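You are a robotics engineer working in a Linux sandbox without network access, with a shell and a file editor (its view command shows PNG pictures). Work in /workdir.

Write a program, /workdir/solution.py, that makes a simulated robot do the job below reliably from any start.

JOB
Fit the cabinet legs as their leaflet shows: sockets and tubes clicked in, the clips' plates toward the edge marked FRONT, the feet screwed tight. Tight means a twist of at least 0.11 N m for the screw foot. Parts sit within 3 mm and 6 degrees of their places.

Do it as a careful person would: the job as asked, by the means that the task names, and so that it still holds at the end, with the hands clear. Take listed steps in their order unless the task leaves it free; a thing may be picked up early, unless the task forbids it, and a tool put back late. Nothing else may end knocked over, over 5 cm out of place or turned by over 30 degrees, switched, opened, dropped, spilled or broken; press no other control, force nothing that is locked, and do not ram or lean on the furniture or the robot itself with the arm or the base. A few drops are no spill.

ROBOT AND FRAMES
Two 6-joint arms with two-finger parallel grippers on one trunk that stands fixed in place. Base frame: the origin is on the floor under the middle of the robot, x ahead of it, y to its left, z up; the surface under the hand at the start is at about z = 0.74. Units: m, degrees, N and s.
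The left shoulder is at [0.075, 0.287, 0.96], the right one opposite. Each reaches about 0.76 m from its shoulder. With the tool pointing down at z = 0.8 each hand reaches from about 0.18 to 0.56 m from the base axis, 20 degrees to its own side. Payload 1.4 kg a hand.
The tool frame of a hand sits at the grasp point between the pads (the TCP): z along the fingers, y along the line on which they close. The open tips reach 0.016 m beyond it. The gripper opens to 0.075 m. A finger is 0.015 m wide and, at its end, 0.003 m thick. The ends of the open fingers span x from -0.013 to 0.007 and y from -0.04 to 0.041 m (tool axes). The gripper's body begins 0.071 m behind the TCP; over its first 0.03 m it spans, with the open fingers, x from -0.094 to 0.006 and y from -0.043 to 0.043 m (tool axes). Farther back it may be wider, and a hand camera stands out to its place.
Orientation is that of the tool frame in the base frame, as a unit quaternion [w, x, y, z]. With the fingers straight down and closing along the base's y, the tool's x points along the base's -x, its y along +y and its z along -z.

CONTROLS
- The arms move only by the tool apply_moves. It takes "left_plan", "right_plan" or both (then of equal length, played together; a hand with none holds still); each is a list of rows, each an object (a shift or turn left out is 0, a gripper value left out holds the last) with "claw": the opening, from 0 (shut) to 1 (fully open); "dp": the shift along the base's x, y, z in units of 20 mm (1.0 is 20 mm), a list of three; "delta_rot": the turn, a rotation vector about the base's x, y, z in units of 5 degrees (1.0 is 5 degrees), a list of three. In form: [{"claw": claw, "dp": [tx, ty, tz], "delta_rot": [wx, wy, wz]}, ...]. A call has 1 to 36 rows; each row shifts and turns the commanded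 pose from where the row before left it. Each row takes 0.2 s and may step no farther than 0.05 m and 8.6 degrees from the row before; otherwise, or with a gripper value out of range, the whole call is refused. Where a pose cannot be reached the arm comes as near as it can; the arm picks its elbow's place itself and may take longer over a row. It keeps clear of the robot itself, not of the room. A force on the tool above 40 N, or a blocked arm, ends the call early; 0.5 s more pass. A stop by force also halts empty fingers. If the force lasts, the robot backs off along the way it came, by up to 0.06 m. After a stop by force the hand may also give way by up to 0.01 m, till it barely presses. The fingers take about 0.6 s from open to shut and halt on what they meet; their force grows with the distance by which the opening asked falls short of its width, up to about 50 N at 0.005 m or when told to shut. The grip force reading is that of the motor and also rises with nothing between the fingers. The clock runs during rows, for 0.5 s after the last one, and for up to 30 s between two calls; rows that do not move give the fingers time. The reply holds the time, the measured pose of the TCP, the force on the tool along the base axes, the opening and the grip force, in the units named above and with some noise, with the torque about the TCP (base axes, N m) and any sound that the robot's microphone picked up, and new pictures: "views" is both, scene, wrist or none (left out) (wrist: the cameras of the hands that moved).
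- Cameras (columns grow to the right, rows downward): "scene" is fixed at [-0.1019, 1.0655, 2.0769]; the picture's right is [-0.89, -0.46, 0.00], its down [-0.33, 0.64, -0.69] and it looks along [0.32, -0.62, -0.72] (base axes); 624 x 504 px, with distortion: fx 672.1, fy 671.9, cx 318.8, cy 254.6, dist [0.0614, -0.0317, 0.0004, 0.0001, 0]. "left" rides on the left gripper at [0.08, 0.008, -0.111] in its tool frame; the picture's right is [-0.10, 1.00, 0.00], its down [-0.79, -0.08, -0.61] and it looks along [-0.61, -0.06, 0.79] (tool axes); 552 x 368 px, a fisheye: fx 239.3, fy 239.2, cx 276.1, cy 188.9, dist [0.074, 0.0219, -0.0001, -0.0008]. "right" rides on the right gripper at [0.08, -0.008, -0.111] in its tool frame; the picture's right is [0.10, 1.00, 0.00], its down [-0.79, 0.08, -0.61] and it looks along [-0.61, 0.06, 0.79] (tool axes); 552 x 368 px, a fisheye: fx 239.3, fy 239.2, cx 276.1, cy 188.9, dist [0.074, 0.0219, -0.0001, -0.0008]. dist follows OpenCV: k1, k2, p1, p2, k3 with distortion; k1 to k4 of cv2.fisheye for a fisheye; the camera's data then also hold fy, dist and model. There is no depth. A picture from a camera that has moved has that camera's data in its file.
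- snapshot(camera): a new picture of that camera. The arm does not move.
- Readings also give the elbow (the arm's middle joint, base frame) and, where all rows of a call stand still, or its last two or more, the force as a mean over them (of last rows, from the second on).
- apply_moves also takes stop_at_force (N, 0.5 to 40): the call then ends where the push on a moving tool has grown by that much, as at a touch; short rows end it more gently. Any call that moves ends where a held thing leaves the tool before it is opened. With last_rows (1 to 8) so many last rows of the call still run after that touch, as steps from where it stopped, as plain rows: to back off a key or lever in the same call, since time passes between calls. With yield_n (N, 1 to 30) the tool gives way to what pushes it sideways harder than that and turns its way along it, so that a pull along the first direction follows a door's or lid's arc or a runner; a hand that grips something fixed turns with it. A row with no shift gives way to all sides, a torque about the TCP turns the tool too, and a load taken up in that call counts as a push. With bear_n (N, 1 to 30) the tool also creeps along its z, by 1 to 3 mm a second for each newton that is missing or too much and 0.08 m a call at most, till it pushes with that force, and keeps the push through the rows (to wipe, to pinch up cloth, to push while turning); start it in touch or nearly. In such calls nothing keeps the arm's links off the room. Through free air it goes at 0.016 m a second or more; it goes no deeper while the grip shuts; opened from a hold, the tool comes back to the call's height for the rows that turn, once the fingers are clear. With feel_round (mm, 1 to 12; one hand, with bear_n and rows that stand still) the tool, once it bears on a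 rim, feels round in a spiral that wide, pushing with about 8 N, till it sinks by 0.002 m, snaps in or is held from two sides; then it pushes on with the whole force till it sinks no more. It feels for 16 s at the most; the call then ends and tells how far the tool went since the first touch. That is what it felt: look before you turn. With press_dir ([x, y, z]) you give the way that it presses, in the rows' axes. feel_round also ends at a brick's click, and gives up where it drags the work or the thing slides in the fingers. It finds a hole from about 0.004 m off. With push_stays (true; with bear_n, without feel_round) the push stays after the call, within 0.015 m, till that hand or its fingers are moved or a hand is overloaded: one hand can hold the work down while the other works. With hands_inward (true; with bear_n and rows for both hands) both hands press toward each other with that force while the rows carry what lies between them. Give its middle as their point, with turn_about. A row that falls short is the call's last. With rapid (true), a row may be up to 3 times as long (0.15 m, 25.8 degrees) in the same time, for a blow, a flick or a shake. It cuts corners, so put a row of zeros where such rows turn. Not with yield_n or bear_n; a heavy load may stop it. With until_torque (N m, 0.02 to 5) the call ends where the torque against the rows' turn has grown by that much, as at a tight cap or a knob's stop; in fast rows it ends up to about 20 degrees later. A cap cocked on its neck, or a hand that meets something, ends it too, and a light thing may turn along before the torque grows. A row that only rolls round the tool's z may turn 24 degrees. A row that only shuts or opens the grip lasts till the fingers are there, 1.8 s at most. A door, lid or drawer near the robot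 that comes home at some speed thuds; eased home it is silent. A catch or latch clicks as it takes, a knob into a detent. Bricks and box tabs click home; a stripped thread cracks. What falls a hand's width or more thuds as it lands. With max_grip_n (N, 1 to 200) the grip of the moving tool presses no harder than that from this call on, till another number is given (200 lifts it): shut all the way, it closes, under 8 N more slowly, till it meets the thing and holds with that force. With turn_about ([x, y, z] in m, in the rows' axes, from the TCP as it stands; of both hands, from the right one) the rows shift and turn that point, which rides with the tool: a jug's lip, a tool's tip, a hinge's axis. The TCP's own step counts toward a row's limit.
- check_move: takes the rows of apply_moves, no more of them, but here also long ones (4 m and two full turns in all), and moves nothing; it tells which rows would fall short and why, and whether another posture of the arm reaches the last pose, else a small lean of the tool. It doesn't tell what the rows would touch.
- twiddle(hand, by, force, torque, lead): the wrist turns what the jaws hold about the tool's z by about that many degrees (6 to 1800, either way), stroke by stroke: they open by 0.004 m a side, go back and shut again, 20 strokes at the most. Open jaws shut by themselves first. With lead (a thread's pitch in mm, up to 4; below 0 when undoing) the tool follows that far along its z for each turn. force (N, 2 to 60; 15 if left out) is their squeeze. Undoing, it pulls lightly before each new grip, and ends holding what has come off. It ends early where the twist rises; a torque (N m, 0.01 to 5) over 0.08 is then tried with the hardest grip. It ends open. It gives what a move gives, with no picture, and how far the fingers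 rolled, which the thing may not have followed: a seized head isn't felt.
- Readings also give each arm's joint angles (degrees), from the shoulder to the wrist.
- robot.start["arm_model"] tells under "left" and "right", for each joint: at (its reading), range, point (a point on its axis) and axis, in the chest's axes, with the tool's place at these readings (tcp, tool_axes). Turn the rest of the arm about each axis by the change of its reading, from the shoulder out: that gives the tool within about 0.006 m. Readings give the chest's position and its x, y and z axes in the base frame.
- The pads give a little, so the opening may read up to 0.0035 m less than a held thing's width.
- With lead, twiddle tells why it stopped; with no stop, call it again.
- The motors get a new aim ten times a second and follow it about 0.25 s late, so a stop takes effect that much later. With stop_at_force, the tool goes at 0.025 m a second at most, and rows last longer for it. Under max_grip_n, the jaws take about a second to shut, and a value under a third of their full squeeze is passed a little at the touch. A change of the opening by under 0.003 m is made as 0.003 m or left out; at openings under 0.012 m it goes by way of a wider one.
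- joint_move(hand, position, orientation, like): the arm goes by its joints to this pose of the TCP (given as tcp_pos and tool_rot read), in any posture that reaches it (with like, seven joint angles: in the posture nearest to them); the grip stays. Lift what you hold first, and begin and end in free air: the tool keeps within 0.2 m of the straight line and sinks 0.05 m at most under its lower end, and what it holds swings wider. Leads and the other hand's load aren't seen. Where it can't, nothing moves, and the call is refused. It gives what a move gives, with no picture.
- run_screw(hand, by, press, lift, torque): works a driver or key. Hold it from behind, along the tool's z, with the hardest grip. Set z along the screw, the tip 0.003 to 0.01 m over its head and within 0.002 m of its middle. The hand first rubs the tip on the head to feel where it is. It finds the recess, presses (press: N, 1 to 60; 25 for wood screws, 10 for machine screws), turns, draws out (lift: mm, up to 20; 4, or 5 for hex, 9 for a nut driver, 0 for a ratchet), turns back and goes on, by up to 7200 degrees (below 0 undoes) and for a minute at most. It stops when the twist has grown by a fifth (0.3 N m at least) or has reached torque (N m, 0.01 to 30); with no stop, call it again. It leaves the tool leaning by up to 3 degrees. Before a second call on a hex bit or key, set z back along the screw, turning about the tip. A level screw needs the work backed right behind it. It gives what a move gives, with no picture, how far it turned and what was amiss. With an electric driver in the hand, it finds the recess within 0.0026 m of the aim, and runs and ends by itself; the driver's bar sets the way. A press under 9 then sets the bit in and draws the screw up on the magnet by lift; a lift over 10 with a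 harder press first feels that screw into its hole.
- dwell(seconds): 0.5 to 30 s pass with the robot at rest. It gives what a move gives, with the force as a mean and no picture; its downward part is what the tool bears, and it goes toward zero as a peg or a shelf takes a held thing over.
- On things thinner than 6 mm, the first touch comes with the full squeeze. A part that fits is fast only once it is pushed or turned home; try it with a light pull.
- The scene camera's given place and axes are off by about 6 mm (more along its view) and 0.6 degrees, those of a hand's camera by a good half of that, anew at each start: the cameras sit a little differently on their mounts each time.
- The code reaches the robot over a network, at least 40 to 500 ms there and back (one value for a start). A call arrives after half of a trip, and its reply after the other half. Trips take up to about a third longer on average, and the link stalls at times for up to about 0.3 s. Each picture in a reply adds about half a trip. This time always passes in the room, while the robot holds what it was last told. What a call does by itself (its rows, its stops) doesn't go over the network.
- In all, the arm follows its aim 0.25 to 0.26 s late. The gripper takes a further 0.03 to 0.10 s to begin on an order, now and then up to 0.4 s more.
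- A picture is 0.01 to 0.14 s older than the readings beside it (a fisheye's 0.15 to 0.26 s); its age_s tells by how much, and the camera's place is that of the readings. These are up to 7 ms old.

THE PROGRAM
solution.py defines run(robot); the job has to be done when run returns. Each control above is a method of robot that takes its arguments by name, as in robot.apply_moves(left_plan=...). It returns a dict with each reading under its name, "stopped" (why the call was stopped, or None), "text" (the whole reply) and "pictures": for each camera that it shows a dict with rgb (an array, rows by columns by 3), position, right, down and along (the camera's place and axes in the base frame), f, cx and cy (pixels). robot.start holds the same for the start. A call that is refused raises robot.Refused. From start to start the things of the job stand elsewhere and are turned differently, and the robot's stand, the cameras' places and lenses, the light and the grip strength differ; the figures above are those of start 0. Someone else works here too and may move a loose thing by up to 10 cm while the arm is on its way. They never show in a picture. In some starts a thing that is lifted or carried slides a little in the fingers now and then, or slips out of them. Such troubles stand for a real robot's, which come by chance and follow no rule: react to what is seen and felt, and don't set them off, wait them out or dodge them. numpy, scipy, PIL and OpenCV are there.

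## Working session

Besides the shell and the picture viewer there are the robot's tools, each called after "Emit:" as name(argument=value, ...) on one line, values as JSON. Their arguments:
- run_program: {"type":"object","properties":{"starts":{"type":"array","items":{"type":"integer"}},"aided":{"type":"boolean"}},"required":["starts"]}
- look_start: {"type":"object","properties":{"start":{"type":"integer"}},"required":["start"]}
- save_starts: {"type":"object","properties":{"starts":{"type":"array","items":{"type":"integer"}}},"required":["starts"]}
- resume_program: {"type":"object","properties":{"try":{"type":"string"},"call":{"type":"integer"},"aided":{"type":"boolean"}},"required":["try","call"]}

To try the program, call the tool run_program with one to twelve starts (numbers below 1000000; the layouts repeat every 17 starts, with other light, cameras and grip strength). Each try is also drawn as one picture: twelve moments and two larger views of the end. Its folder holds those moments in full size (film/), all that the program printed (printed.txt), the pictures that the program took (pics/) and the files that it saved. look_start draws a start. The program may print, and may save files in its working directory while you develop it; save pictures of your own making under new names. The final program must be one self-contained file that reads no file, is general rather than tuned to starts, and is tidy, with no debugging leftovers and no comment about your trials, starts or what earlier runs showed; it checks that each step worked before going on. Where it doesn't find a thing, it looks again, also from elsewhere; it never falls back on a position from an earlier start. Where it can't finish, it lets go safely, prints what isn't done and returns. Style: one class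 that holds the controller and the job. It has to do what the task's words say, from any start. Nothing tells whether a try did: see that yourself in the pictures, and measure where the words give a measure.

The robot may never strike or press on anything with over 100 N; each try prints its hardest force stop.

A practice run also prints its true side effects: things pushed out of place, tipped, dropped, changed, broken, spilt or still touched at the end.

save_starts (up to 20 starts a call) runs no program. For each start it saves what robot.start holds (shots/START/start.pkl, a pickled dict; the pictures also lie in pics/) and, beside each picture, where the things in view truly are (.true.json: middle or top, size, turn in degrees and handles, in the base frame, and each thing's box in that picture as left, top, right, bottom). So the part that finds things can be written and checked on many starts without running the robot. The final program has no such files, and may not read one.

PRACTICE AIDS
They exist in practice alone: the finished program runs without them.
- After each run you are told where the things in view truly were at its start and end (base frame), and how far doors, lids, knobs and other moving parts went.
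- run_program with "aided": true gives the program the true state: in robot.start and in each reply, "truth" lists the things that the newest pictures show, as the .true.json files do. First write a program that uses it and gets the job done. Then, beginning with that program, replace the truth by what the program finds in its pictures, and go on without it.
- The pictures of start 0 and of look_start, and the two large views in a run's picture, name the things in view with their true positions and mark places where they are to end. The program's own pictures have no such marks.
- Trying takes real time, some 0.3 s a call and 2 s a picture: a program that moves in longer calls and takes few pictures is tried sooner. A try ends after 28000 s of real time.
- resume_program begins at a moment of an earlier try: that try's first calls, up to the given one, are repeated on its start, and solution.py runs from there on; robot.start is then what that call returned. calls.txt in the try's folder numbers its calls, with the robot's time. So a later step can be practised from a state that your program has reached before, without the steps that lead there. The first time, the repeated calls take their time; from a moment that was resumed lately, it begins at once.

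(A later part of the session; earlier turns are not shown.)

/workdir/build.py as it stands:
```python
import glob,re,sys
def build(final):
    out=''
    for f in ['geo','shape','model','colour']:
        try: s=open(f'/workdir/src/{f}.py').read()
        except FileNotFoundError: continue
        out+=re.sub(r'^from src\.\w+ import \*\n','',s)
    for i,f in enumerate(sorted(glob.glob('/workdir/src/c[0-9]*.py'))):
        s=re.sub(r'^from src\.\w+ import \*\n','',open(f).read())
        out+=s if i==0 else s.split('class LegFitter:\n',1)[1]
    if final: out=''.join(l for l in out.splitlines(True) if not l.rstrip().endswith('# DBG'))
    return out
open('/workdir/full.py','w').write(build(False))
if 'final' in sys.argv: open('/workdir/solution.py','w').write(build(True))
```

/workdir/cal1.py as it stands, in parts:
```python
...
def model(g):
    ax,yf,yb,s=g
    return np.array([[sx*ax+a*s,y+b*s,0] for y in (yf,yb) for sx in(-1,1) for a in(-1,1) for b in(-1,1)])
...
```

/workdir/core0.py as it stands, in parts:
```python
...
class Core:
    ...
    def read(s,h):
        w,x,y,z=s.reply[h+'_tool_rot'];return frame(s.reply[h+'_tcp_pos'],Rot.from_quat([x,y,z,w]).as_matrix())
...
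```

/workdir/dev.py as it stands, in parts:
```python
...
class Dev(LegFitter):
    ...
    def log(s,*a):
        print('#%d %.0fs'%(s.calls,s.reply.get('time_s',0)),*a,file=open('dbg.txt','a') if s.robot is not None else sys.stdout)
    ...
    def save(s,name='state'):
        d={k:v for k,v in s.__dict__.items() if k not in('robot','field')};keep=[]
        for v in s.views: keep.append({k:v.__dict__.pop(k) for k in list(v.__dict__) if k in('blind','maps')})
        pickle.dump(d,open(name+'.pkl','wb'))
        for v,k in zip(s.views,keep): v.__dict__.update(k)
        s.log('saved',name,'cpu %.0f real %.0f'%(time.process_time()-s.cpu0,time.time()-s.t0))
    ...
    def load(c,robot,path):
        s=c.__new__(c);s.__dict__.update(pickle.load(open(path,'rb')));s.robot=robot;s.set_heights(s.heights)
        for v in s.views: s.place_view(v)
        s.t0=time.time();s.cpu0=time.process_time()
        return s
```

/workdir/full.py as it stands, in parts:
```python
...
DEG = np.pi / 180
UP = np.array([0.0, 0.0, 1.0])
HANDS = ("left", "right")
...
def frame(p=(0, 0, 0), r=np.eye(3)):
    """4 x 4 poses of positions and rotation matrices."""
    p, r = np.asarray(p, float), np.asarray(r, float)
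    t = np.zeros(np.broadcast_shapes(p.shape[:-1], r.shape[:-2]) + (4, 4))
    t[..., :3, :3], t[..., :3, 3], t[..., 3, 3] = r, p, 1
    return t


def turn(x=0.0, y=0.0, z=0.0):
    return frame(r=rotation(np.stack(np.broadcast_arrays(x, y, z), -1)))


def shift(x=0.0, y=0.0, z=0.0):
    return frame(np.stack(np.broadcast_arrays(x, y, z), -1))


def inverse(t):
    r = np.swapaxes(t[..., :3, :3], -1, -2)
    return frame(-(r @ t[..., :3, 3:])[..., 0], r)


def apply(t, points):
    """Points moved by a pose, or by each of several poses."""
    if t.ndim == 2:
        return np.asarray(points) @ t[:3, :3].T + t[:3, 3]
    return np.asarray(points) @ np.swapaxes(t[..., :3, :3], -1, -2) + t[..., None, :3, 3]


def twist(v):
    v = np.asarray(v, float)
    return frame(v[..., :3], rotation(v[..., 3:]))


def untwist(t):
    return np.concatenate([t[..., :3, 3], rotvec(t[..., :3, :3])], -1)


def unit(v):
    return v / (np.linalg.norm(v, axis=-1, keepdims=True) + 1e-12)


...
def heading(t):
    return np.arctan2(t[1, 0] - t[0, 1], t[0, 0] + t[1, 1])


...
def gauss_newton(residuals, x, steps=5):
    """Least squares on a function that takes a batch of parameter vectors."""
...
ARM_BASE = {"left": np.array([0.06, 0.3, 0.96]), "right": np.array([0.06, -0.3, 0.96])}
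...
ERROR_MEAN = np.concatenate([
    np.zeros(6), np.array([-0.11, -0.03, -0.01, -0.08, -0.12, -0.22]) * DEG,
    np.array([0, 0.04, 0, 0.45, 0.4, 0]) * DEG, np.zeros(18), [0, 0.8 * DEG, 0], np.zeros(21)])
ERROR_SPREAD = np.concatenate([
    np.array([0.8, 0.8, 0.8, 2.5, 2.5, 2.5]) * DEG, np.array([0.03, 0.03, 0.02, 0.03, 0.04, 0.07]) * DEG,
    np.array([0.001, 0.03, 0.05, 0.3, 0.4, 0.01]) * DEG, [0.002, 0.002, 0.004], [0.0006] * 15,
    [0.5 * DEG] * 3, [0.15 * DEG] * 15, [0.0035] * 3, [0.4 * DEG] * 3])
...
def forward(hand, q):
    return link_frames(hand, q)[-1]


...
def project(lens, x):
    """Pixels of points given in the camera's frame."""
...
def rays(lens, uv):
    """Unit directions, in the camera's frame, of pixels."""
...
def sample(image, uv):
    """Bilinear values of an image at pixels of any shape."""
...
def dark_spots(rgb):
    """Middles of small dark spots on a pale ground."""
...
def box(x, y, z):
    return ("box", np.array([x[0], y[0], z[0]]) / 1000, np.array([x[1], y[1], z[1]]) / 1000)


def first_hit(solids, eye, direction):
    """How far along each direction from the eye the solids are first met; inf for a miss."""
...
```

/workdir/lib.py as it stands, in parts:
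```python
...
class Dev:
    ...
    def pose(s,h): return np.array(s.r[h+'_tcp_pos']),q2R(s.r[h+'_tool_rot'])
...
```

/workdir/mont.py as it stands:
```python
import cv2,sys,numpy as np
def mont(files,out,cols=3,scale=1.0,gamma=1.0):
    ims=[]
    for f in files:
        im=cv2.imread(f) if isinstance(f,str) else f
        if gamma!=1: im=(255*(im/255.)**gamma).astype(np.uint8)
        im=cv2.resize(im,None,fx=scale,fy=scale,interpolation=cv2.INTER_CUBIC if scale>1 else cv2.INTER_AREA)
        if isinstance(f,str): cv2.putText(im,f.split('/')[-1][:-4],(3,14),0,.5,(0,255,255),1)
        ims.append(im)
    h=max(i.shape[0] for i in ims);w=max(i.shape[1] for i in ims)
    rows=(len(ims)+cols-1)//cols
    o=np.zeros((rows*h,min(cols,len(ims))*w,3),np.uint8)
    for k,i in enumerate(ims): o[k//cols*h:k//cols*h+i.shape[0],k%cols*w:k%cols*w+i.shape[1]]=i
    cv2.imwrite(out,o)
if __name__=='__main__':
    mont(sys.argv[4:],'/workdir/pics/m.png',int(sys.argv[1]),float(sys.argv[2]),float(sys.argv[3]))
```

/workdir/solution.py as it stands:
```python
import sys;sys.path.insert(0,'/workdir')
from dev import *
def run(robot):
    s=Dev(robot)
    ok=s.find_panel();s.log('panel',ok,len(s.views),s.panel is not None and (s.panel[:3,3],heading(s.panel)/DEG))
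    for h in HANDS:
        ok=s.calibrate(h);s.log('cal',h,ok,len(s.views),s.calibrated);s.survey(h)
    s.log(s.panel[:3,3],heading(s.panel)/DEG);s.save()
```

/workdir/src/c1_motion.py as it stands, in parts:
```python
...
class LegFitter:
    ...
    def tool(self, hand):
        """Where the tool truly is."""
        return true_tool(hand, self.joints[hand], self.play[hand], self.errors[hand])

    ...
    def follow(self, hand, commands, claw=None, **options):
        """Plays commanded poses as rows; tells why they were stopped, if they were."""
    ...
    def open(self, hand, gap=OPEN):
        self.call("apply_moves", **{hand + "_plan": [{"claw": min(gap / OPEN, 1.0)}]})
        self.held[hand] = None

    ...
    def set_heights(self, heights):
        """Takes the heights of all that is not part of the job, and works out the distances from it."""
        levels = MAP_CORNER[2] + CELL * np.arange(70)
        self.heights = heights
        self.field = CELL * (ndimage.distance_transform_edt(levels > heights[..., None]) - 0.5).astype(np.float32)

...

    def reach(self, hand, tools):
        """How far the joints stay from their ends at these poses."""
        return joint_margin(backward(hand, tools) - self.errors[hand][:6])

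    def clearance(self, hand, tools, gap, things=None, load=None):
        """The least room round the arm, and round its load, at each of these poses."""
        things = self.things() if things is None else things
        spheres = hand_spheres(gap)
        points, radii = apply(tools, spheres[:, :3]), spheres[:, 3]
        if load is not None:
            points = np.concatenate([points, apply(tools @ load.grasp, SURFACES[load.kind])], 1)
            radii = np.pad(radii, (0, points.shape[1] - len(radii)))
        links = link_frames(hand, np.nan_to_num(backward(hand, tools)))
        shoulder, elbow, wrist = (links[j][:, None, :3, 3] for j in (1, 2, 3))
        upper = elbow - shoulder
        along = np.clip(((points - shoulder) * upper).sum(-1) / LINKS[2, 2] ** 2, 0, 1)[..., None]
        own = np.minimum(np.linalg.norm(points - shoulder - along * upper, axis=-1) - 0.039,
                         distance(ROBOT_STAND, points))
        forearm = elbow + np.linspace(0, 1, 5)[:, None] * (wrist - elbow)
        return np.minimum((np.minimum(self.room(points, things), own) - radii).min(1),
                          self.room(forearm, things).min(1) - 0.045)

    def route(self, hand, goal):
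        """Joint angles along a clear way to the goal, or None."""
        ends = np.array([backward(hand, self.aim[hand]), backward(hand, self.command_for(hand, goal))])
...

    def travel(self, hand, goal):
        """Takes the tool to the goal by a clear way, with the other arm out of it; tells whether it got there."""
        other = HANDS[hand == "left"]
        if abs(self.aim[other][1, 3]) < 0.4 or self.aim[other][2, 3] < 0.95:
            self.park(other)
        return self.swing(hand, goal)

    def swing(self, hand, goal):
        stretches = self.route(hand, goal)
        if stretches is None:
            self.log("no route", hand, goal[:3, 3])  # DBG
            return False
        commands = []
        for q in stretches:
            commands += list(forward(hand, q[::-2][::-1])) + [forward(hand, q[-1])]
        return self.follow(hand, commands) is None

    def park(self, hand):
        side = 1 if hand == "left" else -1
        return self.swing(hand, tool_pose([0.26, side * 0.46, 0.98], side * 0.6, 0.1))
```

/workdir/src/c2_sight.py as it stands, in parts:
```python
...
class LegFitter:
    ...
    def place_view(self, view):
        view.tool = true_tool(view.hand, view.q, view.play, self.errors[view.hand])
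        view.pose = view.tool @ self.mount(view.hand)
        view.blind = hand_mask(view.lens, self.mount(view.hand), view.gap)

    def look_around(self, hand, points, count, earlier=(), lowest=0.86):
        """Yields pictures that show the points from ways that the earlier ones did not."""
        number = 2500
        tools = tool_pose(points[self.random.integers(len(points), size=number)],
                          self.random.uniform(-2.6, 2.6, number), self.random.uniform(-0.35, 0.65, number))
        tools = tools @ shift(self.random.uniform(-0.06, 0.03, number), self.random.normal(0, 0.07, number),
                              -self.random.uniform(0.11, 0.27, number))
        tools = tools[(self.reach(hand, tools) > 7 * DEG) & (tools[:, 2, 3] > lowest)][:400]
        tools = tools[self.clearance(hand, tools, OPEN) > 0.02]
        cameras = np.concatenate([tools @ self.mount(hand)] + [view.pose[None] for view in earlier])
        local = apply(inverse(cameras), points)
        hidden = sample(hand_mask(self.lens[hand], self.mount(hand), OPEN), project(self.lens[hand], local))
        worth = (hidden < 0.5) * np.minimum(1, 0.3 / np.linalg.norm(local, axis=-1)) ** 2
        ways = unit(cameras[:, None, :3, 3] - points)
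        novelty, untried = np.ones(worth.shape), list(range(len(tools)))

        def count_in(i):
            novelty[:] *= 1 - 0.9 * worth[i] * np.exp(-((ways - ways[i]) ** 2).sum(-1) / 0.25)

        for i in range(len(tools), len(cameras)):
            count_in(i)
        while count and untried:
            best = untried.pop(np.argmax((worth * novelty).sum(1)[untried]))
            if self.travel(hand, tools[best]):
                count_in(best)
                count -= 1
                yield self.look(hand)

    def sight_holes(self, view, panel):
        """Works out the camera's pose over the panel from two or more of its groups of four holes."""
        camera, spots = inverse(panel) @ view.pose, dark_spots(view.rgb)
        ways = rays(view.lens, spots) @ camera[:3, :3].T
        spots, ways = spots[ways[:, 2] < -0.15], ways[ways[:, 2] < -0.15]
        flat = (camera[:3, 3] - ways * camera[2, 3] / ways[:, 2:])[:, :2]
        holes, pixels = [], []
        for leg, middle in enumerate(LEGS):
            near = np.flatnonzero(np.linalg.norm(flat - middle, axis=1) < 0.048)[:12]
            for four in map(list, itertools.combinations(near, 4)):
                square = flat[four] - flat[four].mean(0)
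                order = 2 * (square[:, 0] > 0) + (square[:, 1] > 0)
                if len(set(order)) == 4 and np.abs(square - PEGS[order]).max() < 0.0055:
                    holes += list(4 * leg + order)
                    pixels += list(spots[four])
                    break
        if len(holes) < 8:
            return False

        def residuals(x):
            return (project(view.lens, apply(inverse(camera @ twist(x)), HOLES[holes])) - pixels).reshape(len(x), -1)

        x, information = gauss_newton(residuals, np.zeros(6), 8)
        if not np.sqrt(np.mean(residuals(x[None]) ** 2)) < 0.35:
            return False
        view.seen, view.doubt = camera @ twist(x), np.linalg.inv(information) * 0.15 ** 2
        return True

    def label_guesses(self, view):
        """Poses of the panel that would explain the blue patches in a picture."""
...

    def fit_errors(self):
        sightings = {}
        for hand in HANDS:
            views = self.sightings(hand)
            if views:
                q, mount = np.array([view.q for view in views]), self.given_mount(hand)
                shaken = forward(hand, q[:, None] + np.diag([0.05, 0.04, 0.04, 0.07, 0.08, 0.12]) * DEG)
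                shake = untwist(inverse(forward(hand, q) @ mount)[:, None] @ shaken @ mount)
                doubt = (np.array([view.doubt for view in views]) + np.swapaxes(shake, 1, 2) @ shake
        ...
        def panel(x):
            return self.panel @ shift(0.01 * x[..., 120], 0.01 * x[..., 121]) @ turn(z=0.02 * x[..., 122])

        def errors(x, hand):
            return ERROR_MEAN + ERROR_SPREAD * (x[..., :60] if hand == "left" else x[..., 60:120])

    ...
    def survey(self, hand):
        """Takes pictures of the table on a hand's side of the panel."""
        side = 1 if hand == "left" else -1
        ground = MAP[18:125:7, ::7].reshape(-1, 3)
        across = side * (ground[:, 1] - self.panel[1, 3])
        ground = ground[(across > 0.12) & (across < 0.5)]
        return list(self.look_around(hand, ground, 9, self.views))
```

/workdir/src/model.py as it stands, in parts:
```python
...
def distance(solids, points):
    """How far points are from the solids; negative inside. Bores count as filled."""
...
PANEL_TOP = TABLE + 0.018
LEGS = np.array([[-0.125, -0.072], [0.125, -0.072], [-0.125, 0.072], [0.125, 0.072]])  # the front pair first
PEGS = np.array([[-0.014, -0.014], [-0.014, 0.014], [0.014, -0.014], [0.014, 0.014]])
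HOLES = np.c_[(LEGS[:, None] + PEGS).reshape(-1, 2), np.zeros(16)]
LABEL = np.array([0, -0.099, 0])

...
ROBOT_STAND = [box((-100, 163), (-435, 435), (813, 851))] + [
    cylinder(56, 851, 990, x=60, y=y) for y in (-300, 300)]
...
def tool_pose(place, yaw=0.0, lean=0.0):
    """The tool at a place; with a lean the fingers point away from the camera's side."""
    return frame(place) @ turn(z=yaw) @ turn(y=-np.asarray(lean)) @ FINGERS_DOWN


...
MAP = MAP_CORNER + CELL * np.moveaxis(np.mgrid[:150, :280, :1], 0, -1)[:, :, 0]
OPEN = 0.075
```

View /workdir/pics/m.png

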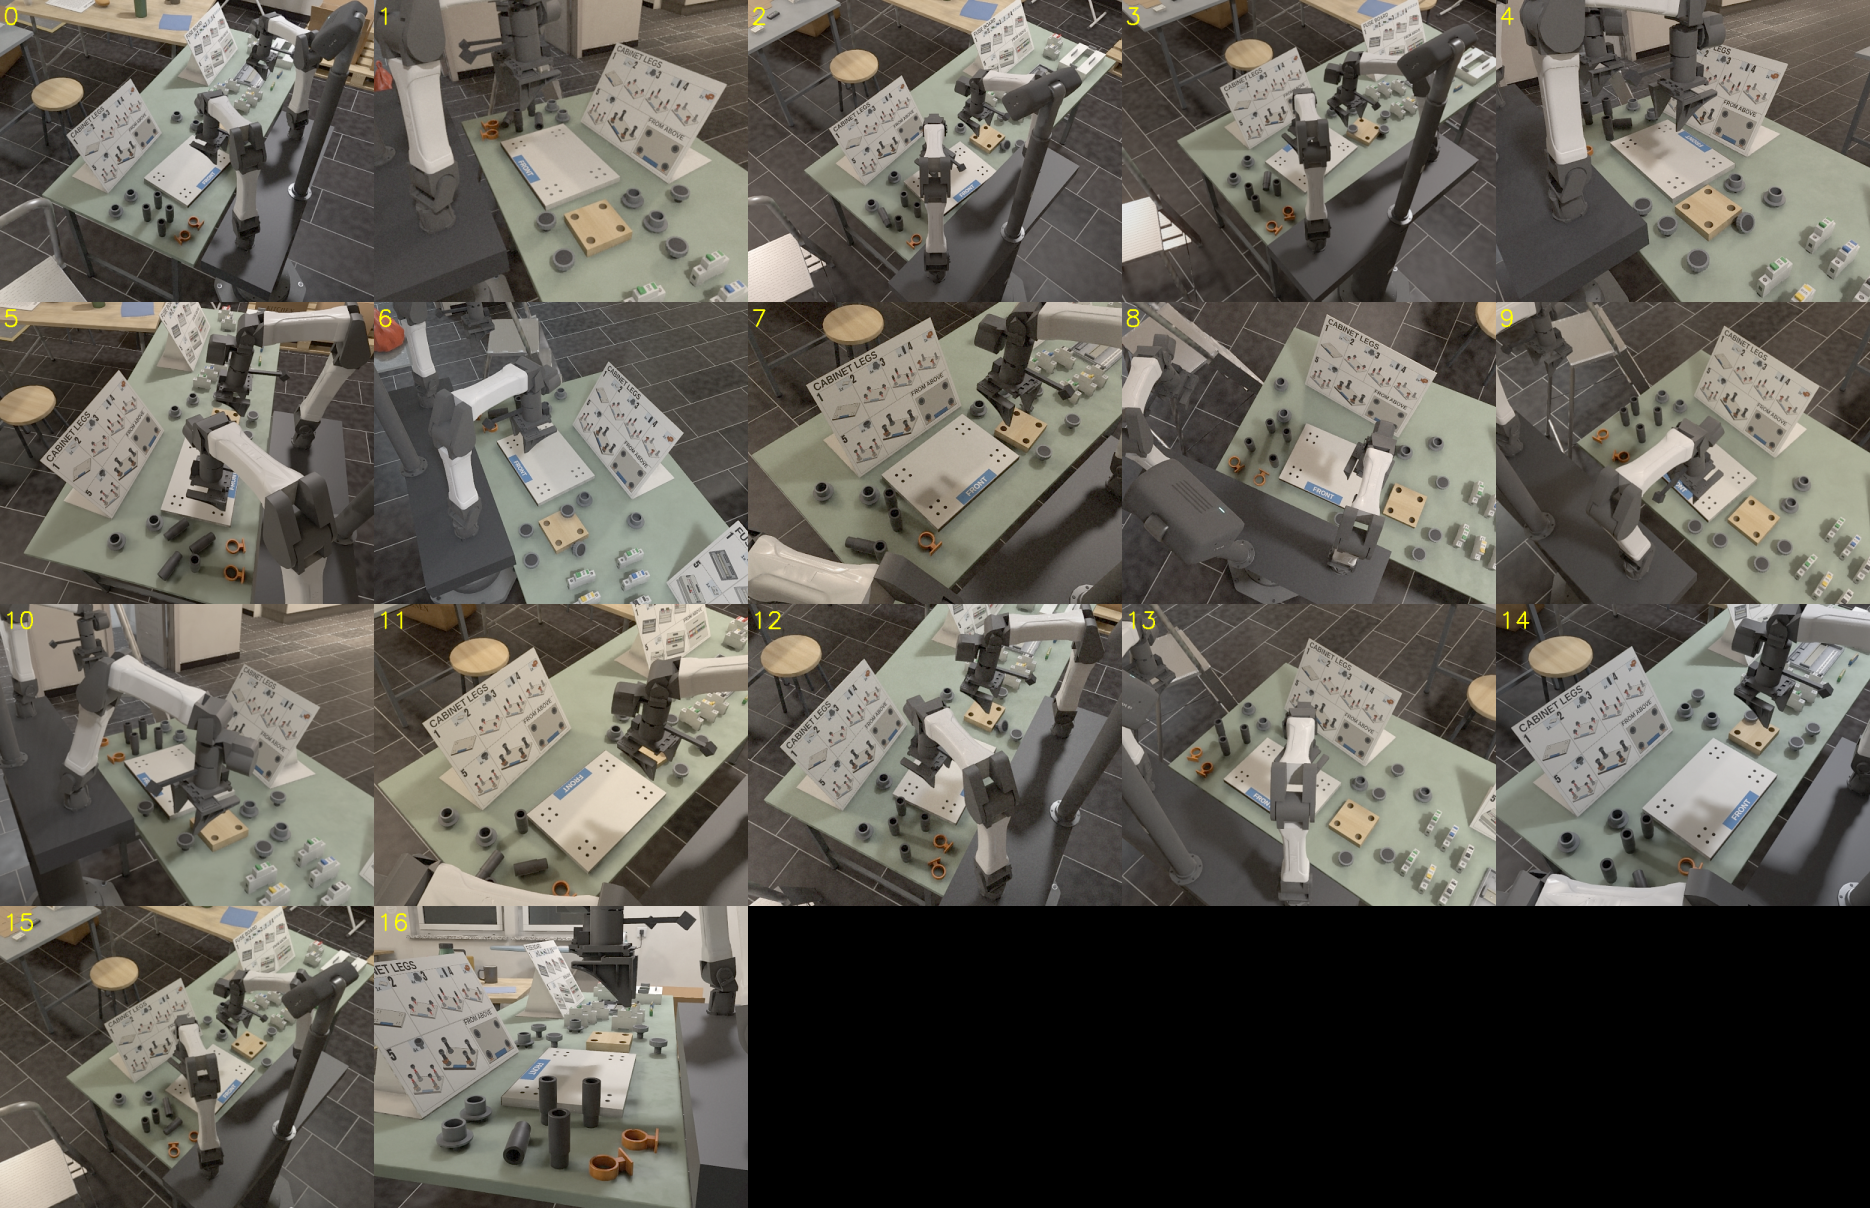

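```bash
cd /workdir && python3 build.py && cat runs/019_start22/dbg.txt | cut -c1-250; python3 - <<'E'
from dev import *
from mont import *
s=Dev.load(None,'runs/019_start22/state.pkl')
ims=[]
for i,v in enumerate(s.views):
    d=v.pose[:3,2]
    x=apply(inverse(v.pose),np.array([[.4,.55,1.0]]))[0];a=np.degrees(np.arccos(x[2]/np.linalg.norm(x)))
    if a<62:
        im=v.rgb[...,::-1].copy();cv2.putText(im,str(i),(5,30),0,1,(0,255,255),2);ims.append(im);print(i,v.pose[:3,3],a)
mont(ims[:6],'pics/m.png',3,1,0.6)
E
```

```text
#0 0s panel True 2 (array([ 0.3568, -0.1506,  0.758 ]), np.float64(-90.45635302274202))
#17 43s cal left True 10 (np.float64(0.9826831951896342), np.float64(5.46924909222333))
#36 87s STOP left [366.3 433.4 944.3] lag [0. 0. 0.] F [-5.8, -8.0, -1.2] T [0.02, 0.17, 0.07] gap 0.075 0.0 ['the left forearm leant on something, up to 21 N', 'stops so far: 1', 'stopped in row 9 (left hand): the arm was blocked; the commanded pose
#39 94s STOP left [300.7 453.  969.9] lag [0. 0. 0.] F [2.3, -2.0, 2.7] T [0.04, 0.11, 0.06] gap 0.075 0.1 ['the left forearm leant on something, up to 31 N', 'stops so far: 2', 'stopped in row 7 (left hand): the arm was blocked; the commanded pose i
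#59 144s cal right True 30 (np.float64(1.188668400213861), np.float64(9.354825938785476))
#77 189s [ 0.3754 -0.138   0.758 ] -87.55780108284765
#77 189s saved state cpu 4 real 142
14 [ 0.378 -0.076  0.977] 46.63900134965436
15 [0.0479 0.0565 0.959 ] 56.2108267490848
17 [0.15   0.2071 0.9804] 56.175362425653226
20 [ 0.2911 -0.4008  0.9655] 34.61455698257016
23 [ 0.1322 -0.2045  0.9666] 58.12221093903339
25 [ 0.0406 -0.0347  0.9715] 52.79692901413548
26 [ 0.4741 -0.3816  1.0402] 37.565776572576326
27 [ 0.1063 -0.3992  0.9621] 47.15908789063874
29 [ 0.2696 -0.4709  0.932 ] 22.189134652816943
30 [ 0.4166 -0.6398  1.0255] 57.32048463332149
31 [ 0.1055 -0.6205  0.9536] 38.11337669706023
33 [ 0.3703 -0.5933  0.9832] 32.76637842379651
```

View /workdir/pics/m.png

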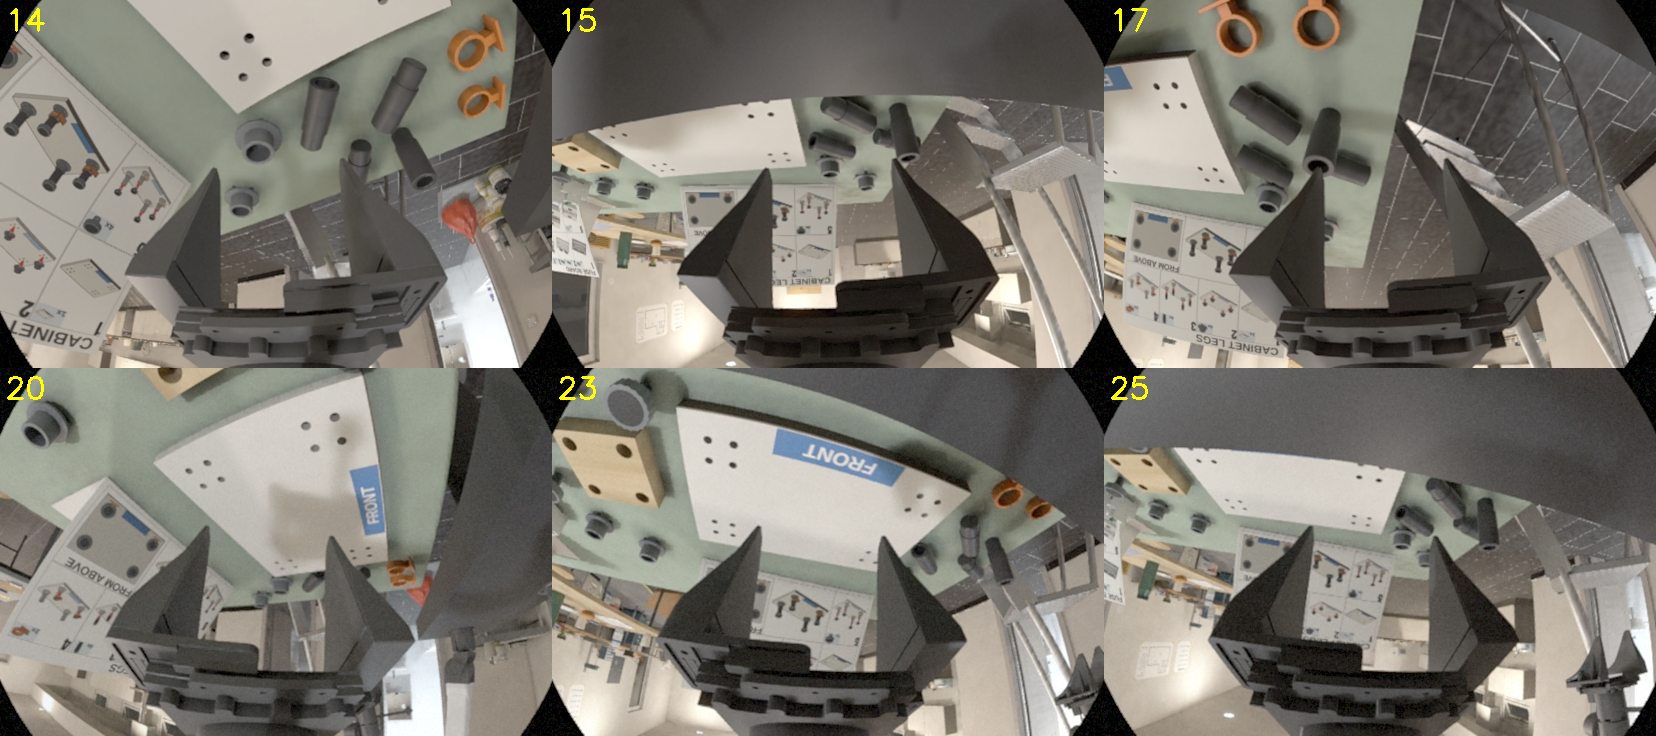

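```bash
cd /workdir && python3 - <<'E'
from dev import *
s=Dev.load(None,'runs/019_start22/state.pkl')
def ray(i,u,v):
    V=s.views[i];return V.pose[:3,3],V.pose[:3,:3]@rays(V.lens,np.array([u,v],float))
def tri(obs):
    A=np.zeros((3,3));b=np.zeros(3)
    for o in obs:
        p,d=ray(*o);M=np.eye(3)-np.outer(d,d);A+=M;b+=M@p
    x=np.linalg.solve(A,b);return x,[np.linalg.norm(np.cross(x-ray(*o)[0],ray(*o)[1])).round(3) for o in obs]
for a,b in (((990,176),(1513,222)),((1062,143),(1568,190)),((1096,160),(1615,222))):
    print(tri([(15,a[0]-552,a[1]),(17,b[0]-1104,b[1])]))
# rails as plane intersections
def plane(i,a,b):
    p,d=ray(i,*a);_,e=ray(i,*b);n=unit(np.cross(d,e));return n,n@p
for A,B in ((((438,185),(523,365)),((396,225),(490,365))),(((505,185),(551,262)),((478,250),(520,345)))):
    n1,c1=plane(15,*A);n2,c2=plane(17,*B)
    for z in(.8,1.0,1.2,1.4): print(z,np.linalg.solve(np.array([n1,n2,UP]),[c1,c2,z]))
def ontable(i,u,v):
    p,d=ray(i,u,v);return p+d*(.74-p[2])/d[2]
print('edge',ontable(17,312,5),ontable(17,262,265))
E
```

```text
(array([0.3822, 0.396 , 0.8369]), [np.float64(0.033), np.float64(0.033)])
(array([0.4044, 0.6406, 0.7433]), [np.float64(0.003), np.float64(0.003)])
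(array([0.5228, 1.0115, 0.7329]), [np.float64(0.009), np.float64(0.009)])
0.8 [ 0.0287 -0.0288  0.8   ]
1.0 [-0.0728 -0.0486  1.    ]
1.2 [-0.1742 -0.0685  1.2   ]
1.4 [-0.2756 -0.0883  1.4   ]
0.8 [-1.0498 -1.7651  0.8   ]
1.0 [0.9084 1.4387 1.    ]
1.2 [2.8666 4.6425 1.2   ]
1.4 [4.8248 7.8464 1.4   ]
edge [0.1888 0.2508 0.74  ] [0.851  0.2971 0.74  ]
```

```bash
cd /workdir && cat runs/019_start20/dbg.txt | cut -c1-200; python3 - <<'E'
from dev import *
from mont import *
s=Dev.load(None,'runs/019_start20/state.pkl')
ims=[]
for i,v in enumerate(s.views[:20]):
    seen=v.seen is not None
    g=list(s.label_guesses(v));ok=[s.sight_holes(v,x) for x in g];ok2=s.sight_holes(v,s.panel)
    im=v.rgb[...,::-1].copy();cv2.putText(im,f'{i} {v.hand[0]} g{len(g)} {int(any(ok))} {int(ok2)}',(5,40),0,1.3,(0,255,255),2);ims.append(im)
mont(ims,'pics/m.png',5,.6,0.7)
E
```

```text
#42 118s panel True 21 (array([ 0.4332, -0.0016,  0.758 ]), np.float64(95.60135927775418))
#58 157s cal left True 29 (np.float64(0.7347179764645104), np.float64(4.218686381068488))
#101 273s cal right True 50 (np.float64(0.7261429030987475), np.float64(5.877955153297155))
#120 320s [0.4365 0.0002 0.758 ] 97.02964764779566
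#120 320s saved state cpu 8 real 185
```

View /workdir/pics/m.png

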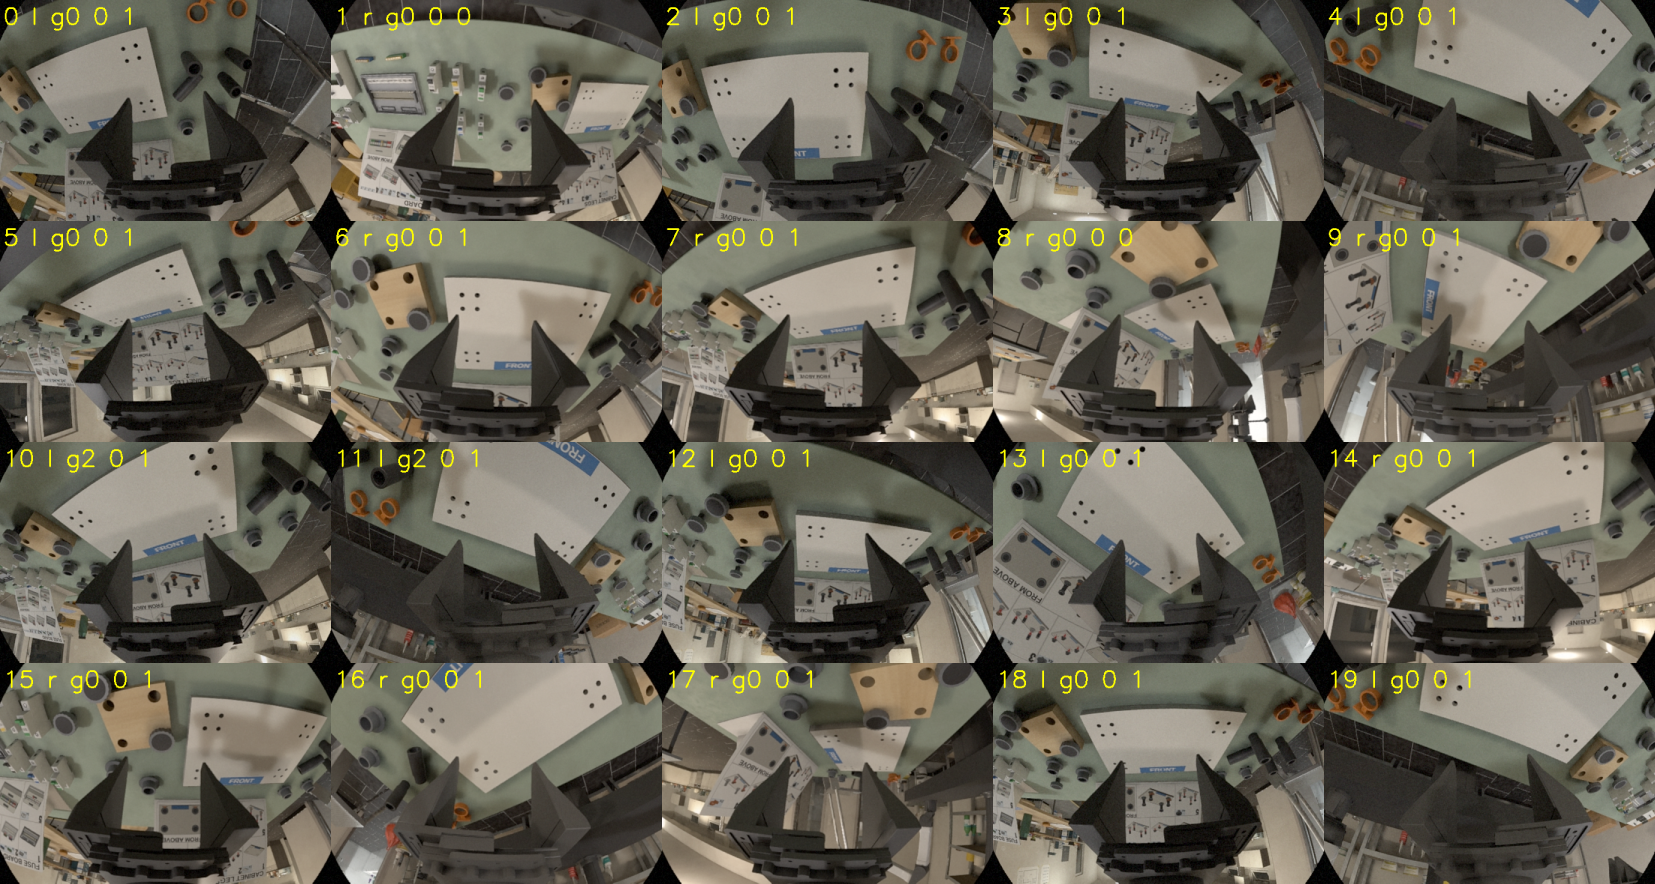

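```bash
cd /workdir && python3 - <<'E'
from dev import *
s=Dev.load(None,'runs/019_start22/state.pkl')
for i,v in enumerate(s.views):
    if v.seen is not None:
        m=untwist(inverse(v.pose)@s.panel@v.seen)
        t=[t for t in v.truth if 'panel' in t['name']]
        print(i,v.hand,v.call,(m*[1e3,1e3,1e3,1/DEG,1/DEG,1/DEG]).round(2),(v.q/DEG).round(),t and (t[0]['centre'],t[0]['yaw']))
for h in HANDS: print(((s.errors[h]-ERROR_MEAN)/ERROR_SPREAD).round(1))
E
```

```text
0 left 0 [-1.09  0.77 -0.92 -0.02  0.12  0.14] [-50.  28.  74.  78.  90. -49.] ([0.364, -0.15, 0.749], -90.0)
2 left 3 [ 0.49 -0.16 -1.07  0.23  0.    0.11] [-63.  37.  68.  67.  71. -77.] ([0.364, -0.15, 0.749], -90.0)
3 left 5 [-0.4   0.21  0.36  0.08 -0.01  0.26] [-48.  52.  51.  78. 125.  98.] ([0.364, -0.15, 0.749], -90.0)
4 left 7 [ 0.47 -0.72 -0.03 -0.12 -0.05  0.04] [-58.   8. 121.  13.  92.   3.] ([0.364, -0.15, 0.749], -90.0)
5 left 9 [ 1.78 -0.03  0.47 -0.2  -0.41 -0.16] [-80.  56.  40.  74.  60. -78.] ([0.364, -0.15, 0.749], -90.0)
6 left 11 [-0.46  0.81 -0.59  0.17  0.29 -0.09] [-23.  40.  67.  64. 125.  78.] ([0.364, -0.15, 0.749], -90.0)
7 left 13 [ 0.04 -0.    0.43 -0.06  0.11 -0.06] [-52.  52.  48.  75. 107. -96.] ([0.364, -0.15, 0.749], -90.0)
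8 left 15 [-2.15 -0.65  0.17 -0.1   0.34 -0.03] [-51.  51.  45.  73.  92.  10.] ([0.364, -0.15, 0.749], -90.0)
9 left 17 [-0.17  0.4  -0.08  0.13 -0.08  0.01] [-32.  17. 104.  32.  98.  17.] ([0.364, -0.15, 0.749], -90.0)
19 right 38 [ 1.04 -0.07 -0.11  0.04 -0.24 -0.04] [39. 24. 95. 62. 90. 25.] ([0.364, -0.15, 0.749], -90.0)
20 right 41 [-0.49  0.05  0.88  0.    0.24 -0.07] [ -7.   0. 124.  50.  67. -60.] ([0.364, -0.15, 0.749], -90.0)
21 right 43 [-0.9  -1.14 -0.97  0.08  0.52 -0.5 ] [ 53.  48.  56.  78. 115.  91.] ([0.364, -0.15, 0.749], -90.0)
22 right 45 [ 2.62  0.39  0.85 -0.12 -0.72 -0.04] [ -9.  14. 112.  58.  86. 111.] ([0.364, -0.15, 0.749], -90.0)
23 right 47 [-0.44 -0.6   0.08 -0.16  0.06  0.04] [ 34. -18. 140.  41.  97.  24.] ([0.364, -0.15, 0.749], -90.0)
24 right 49 [ 0.33  0.5   0.2   0.19 -0.1   0.3 ] [ 52.  24.  91.  69.  94. -78.] ([0.364, -0.15, 0.749], -90.0)
26 right 53 [ 0.73 -1.66 -0.8  -0.08 -0.29  0.41] [  1.  27.  76.  82.  76. -92.] ([0.364, -0.15, 0.749], -90.0)
28 right 57 [-0.32  0.85 -0.45  0.12  0.14  0.02] [39. 43. 62. 76. 99. 83.] ([0.364, -0.15, 0.749], -90.0)
29 right 59 [ 0.58 -0.5   1.24  0.01 -0.14 -0.37] [ -27.    2.  127.   67.   56. -104.] ([0.364, -0.15, 0.749], -90.0)
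[ 2.1  0.1  0.3  1.   0.2 -0.2 -0.3 -0.8 -0.2 -1.3 -0.7 -1.7  0.  -0.5  0.4  0.4  1.3 -0.   1.  -0.8  0.1 -0.3  0.5  0.  -0.   0.5  0.1 -0.1  0.5 -0.  -1.2  0.5 -0.  -1.2 -0.  -0.1  1.4 -2.6  1.3
  0.7  0.   0.4 -0.8  0.   0.1  0.6  0.1 -0.1  0.1  0.1 -0.4 -0.  -1.8  0.   0.2 -0.3  0.7  1.  -1.1 -1. ]
[ 2.1 -0.9  0.3 -1.8  0.  -2.   2.5 -0.   0.3 -1.1 -0.8 -2.7  0.   0.3  0.1 -0.   0.8 -0.  -1.   0.8  1.3  0.7  0.3  0.2 -0.2  0.3  0.7  0.2  0.3 -0.1  0.5  0.3  0.1  0.5 -0.4 -0.1 -0.9 -0.7  1.3
  0.2 -0.2  0.4 -1.8 -0.2 -0.1  0.1  0.1  1.   0.1 -0.1  0.8 -0.  -2.2  0.1  1.2 -0.4  0.1  0.6  0.1 -0.7]
```

```bash
cd /workdir && python3 - <<'E'
import re
p='src/c1_motion.py';s=open(p).read()
s=s.replace('''        forearm = elbow + np.linspace(0, 1, 5)[:, None] * (wrist - elbow)
        return np.minimum((np.minimum(self.room(points, things), own) - radii).min(1),
                          self.room(forearm, things).min(1) - 0.045)
''','''        forearm = elbow + np.linspace(0, 1, 5)[:, None] * (wrist - elbow)
        points, radii = np.concatenate([points, forearm], 1), np.append(radii, [0.045] * 5)
        room = np.minimum(self.room(points, things), distance(self.bounds(hand), points))
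        room[:, :-5] = np.minimum(room[:, :-5], own)
        return (room - radii).min(1)
''')
s=s.replace('''    def reach(self, hand, tools):''','''    def middle(self):
        """The middle of the work, sideways."""
        return -0.18 if self.panel is None else self.panel[1, 3]

    def bounds(self, hand):
        """Where an arm must not go: to the other arm, and into the room beside the work."""
        y, far = 1000 * self.middle(), 2000
        if hand == "left":
            return [box((-far, far), (-far, -310), (0, far)), box((150, far), (y + 580, far), (0, far))]
        return [box((-far, far), (y + 300, far), (0, far)), box((150, far), (-far, y - 680), (0, far))]

    def reach(self, hand, tools):''')
i=s.index('    def travel(');
s=s[:i]+'''    def travel(self, hand, goal):
        """Takes the tool to the goal by a clear way, with the other arm out of it; tells whether it got there."""
        self.park(HANDS[hand == "left"])
        return self.swing(hand, goal)

    def swing(self, hand, goal):
        stretches = self.route(hand, goal)
        if stretches is None:
            self.log("no route", hand, goal[:3, 3])  # DBG
            return False
        commands = []
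        for q in stretches:
            commands += list(forward(hand, q[::-2][::-1])) + [forward(hand, q[-1])]
        return self.follow(hand, commands) is None

    def park(self, hand):
        y = np.clip(self.middle() + 0.43, 0.29, 0.42) if hand == "left" else -0.45
        goal = tool_pose([0.25, y, 1.0], np.arctan2(y - ARM_BASE[hand][1], 0.19), 0.1)
        return np.linalg.norm(self.tool(hand)[:3, 3] - goal[:3, 3]) < 0.03 or self.swing(hand, goal)
'''
open(p,'w').write(s)

p='src/c2_sight.py';s=open(p).read()
s=s.replace('''        worth = (hidden < 0.5) * np.minimum(1, 0.3 / np.linalg.norm(local, axis=-1)) ** 2
        ways = unit(cameras[:, None, :3, 3] - points)
''','''        ways = unit(cameras[:, None, :3, 3] - points)
        hidden += [first_hit(ROBOT_STAND, eye, points - eye) < 1 for eye in cameras[:, :3, 3]]
        worth = ((hidden < 0.5) * np.minimum(1, 0.3 / np.linalg.norm(local, axis=-1)) ** 2
                 * np.clip(4 * (ways[..., 2] - 0.35), 0, 1))
''')
a=s.index('    def sight_holes(');b=s.index('    def fit_errors(')
s=s[:a]+'''    def spots_on_panel(self, view):
        """The dark spots of a picture, and where they would lie at the height of the panel's top."""
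        spots = dark_spots(view.rgb)
        ways = rays(view.lens, spots) @ view.pose[:3, :3].T
        spots, ways = spots[ways[:, 2] < -0.15], ways[ways[:, 2] < -0.15]
        return spots, view.pose[:3, 3] + ways * (PANEL_TOP - view.pose[2, 3]) / ways[:, 2:]

    def sight_holes(self, view, panel, groups):
        """Works out the camera's pose over the panel from at least so many of its groups of four holes."""
        camera, (spots, flat) = inverse(panel) @ view.pose, self.spots_on_panel(view)
        flat = apply(inverse(panel), flat)[:, :2]
        holes, pixels = [], []
        for leg, middle in enumerate(LEGS):
            near = np.flatnonzero(np.linalg.norm(flat - middle, axis=1) < 0.055)[:12]
            for four in map(list, itertools.combinations(near, 4)):
                square = flat[four] - flat[four].mean(0)
                order = 2 * (square[:, 0] > 0) + (square[:, 1] > 0)
                if len(set(order)) == 4 and np.abs(square - PEGS[order]).max() < 0.0055:
                    holes += list(4 * leg + order)
                    pixels += list(spots[four])
                    break
        if len(holes) < 4 * groups:
            return False

        def residuals(x):
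            return (project(view.lens, apply(inverse(camera @ twist(x)), HOLES[holes])) - pixels).reshape(len(x), -1)

        x, information = gauss_newton(residuals, np.zeros(6), 8)
        if not np.sqrt(np.mean(residuals(x[None]) ** 2)) < 0.35:
            return False
        view.seen, view.doubt = camera @ twist(x), np.linalg.inv(information) * 0.15 ** 2
        view.holes = holes, np.array(pixels)  # DBG
        return True

    def panel_guesses(self, view):
        """Poses of the panel, but for half a turn, that would explain three groups of spots in a picture."""
        flat = self.spots_on_panel(view)[1]
        groups = np.unique(np.linalg.norm(flat[:, None] - flat, axis=-1) < 0.05, axis=0)
        for corner, long, short in itertools.permutations([flat[g].mean(0) for g in groups if g.sum() == 4], 3):
            sides = np.linalg.norm([long - corner, short - corner], axis=1) / (2 * LEGS[3])
            if np.abs(sides - 1).max() < 0.25:
                yield frame((long + short) / 2) @ turn(z=np.arctan2(*(long - corner)[1::-1]))

    def sightings(self, hand):
        return [view for view in self.views if view.hand == hand and view.seen is not None]

    def find_panel(self):
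        ground = MAP[30:90:6, 90:200:6].reshape(-1, 3)
        searches = [self.look_around(hand, ground, 4) for hand in HANDS * 3]
        for view in itertools.chain(list(self.views), *searches):
            if any(self.sight_holes(view, guess, 3) for guess in self.panel_guesses(view)):
                found = view.pose @ inverse(view.seen)
                self.panel = shift(*found[:2, 3], PANEL_TOP) @ turn(z=heading(found))
                self.fit_errors()
                self.set_heights(np.where(MAP[..., 0] > self.panel[0, 3] + 0.2, 1.05, 0.85))
                return True
        return False

    def calibrate(self, hand):
        """Takes pictures of the holes from many postures, to which the arm's errors are fitted."""
        for view in self.look_around(hand, apply(self.panel, HOLES), 24):
            if self.sight_holes(view, self.panel, 2):
                self.fit_errors()
            if len(self.sightings(hand)) >= 11:
                break
        return len(self.sightings(hand)) >= 5

    def face_front(self):
        """Turns the panel's frame so that the blue label lies at its front edge; tells whether that is plain."""
        blue = []
        for side in (self.panel, self.panel @ turn(z=np.pi)):
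            points, seen = apply(side, LABEL), []
            for view in self.views:
                pixels = project(view.lens, apply(inverse(view.pose), points))
                seen += list(sample(view.rgb, pixels)[sample(view.blind, pixels) < 0.5].astype(float))
            blue.append(np.median([(b - r) / (b + r + 1) for r, _, b in seen]) if seen else np.nan)
        self.log("blue", blue)  # DBG
        if blue[1] > blue[0]:
            self.panel = self.panel @ turn(z=np.pi)
            for view in self.sightings("left") + self.sightings("right"):  # DBG
                view.seen = turn(z=np.pi) @ view.seen  # DBG
        return abs(blue[0] - blue[1]) > 0.08

'''+s[b:]
open(p,'w').write(s)
p='src/model.py';s=open(p).read()
s=s.replace("LABEL = np.array([0, -0.099, 0])","LABEL = np.array(list(itertools.product((-0.05, -0.045, 0.045, 0.05), (-0.107, -0.099, -0.091), [0])))")
open(p,'w').write(s)
E
cat > solution.py <<'E'
import sys;sys.path.insert(0,'/workdir')
from dev import *
def run(robot):
    s=Dev(robot)
    ok=s.find_panel();s.log('panel',ok,len(s.views),s.panel is not None and (s.panel[:3,3],heading(s.panel)/DEG))
    for h in HANDS:
        ok=s.calibrate(h);s.log('cal',h,ok,len(s.views),s.calibrated);s.survey(h)
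    s.log(s.face_front(),s.panel[:3,3],heading(s.panel)/DEG);s.save()
E
python3 build.py; cat fake.py; python3 - <<'E'
from dev import *
for st in (20,22,24):
    s=Dev.load(None,f'runs/019_start{st}/state.pkl');P=s.panel.copy()
    print(s.face_front(),np.allclose(P,s.panel))
    s.errors={h:ERROR_MEAN.copy() for h in HANDS};r=[]
    for v in s.views:
        s.place_view(v);r.append(int(any(s.sight_holes(v,g,3) for g in s.panel_guesses(v))))
        if r[-1]:
            f=v.pose@inverse(v.seen);assert np.linalg.norm(f[:2,3]-P[:2,3])<.06,f
    print(r)
    print([int(s.sight_holes(v,P,2)) for v in s.views])
    for h in HANDS: print(s.clearance(h,s.aim[h][None],OPEN))
E
```

```text
from dev import *
for i in range(17):
    st=pickle.load(open(f'shots/{i}/start.pkl','rb'))
    class R: start=st
    s=Dev(R());s.robot=None
    print(i,[(v.hand[0],(g[:2,3]*1000).round().tolist(),round(heading(g)/DEG),s.sight_holes(v,g)) for v in s.views for g in s.label_guesses(v)])
#120 320s blue [np.float64(0.35743321718931476), np.float64(-0.09470423290241438)]
True True
[1, 0, 1, 1, 1, 0, 1, 1, 0, 0, 1, 0, 1, 0, 1, 0, 1, 0, 0, 1, 0, 0, 1, 1, 0, 1, 1, 0, 1, 0, 0, 0, 0, 0, 0, 0, 0, 0, 1, 1, 1, 0, 1, 0, 0, 0, 0, 1, 1, 0, 0, 0, 0, 0, 0, 0, 0, 0, 0]
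[1, 0, 1, 1, 1, 1, 1, 1, 0, 1, 1, 1, 1, 1, 1, 1, 1, 0, 1, 1, 1, 1, 1, 1, 1, 1, 1, 1, 1, 1, 0, 0, 0, 1, 0, 0, 0, 0, 1, 1, 1, 1, 1, 1, 1, 0, 1, 1, 1, 1, 0, 0, 0, 0, 0, 0, 0, 0, 0]
[0.0225]
[0.0249]
#77 189s blue [np.float64(0.3415650406504065), np.float64(-0.053811659192825115)]
True True
[1, 1, 1, 1, 0, 0, 0, 1, 1, 0, 0, 0, 0, 0, 0, 0, 0, 0, 0, 1, 1, 1, 0, 1, 0, 0, 1, 0, 1, 0, 0, 0, 0, 0, 0, 0, 0, 0, 0]
[1, 1, 1, 0, 0, 0, 1, 1, 1, 1, 0, 0, 0, 0, 0, 0, 0, 0, 0, 0, 0, 0, 1, 0, 0, 0, 0, 0, 0, 0, 0, 0, 0, 0, 0, 0, 0, 0, 0]
[-0.0973]
[0.0172]
#86 223s blue [np.float64(0.34099718111346017), np.float64(-0.10262133699633699)]
True True
[0, 1, 1, 0, 0, 0, 0, 0, 0, 1, 1, 0, 0, 0, 0, 0, 0, 0, 0, 0, 0, 0, 0, 0, 1, 0, 1, 0, 1, 0, 1, 0, 1, 1, 0, 0, 0, 0, 0, 0, 0, 0, 0, 0]
[0, 1, 1, 1, 0, 1, 0, 1, 0, 1, 1, 1, 1, 0, 0, 0, 0, 0, 0, 0, 0, 0, 1, 0, 1, 0, 1, 0, 1, 0, 1, 0, 1, 1, 1, 1, 0, 0, 0, 0, 0, 0, 0, 0]
[-0.0725]
[0.0226]
```

```bash
cd /workdir && python3 - <<'E'
p='src/c2_sight.py';s=open(p).read()
s=s.replace('''            if self.sight_holes(view, self.panel, 2):
                self.fit_errors()
''','''            guesses = [guess @ turn(z=np.pi * round((heading(self.panel) - heading(guess)) / np.pi))
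                       for guess in self.panel_guesses(view)]
            if any(self.sight_holes(view, guess, 2) for guess in guesses + [self.panel]):
                self.fit_errors()
''')
open(p,'w').write(s)
E
python3 build.py
```

```text
(no output)
```

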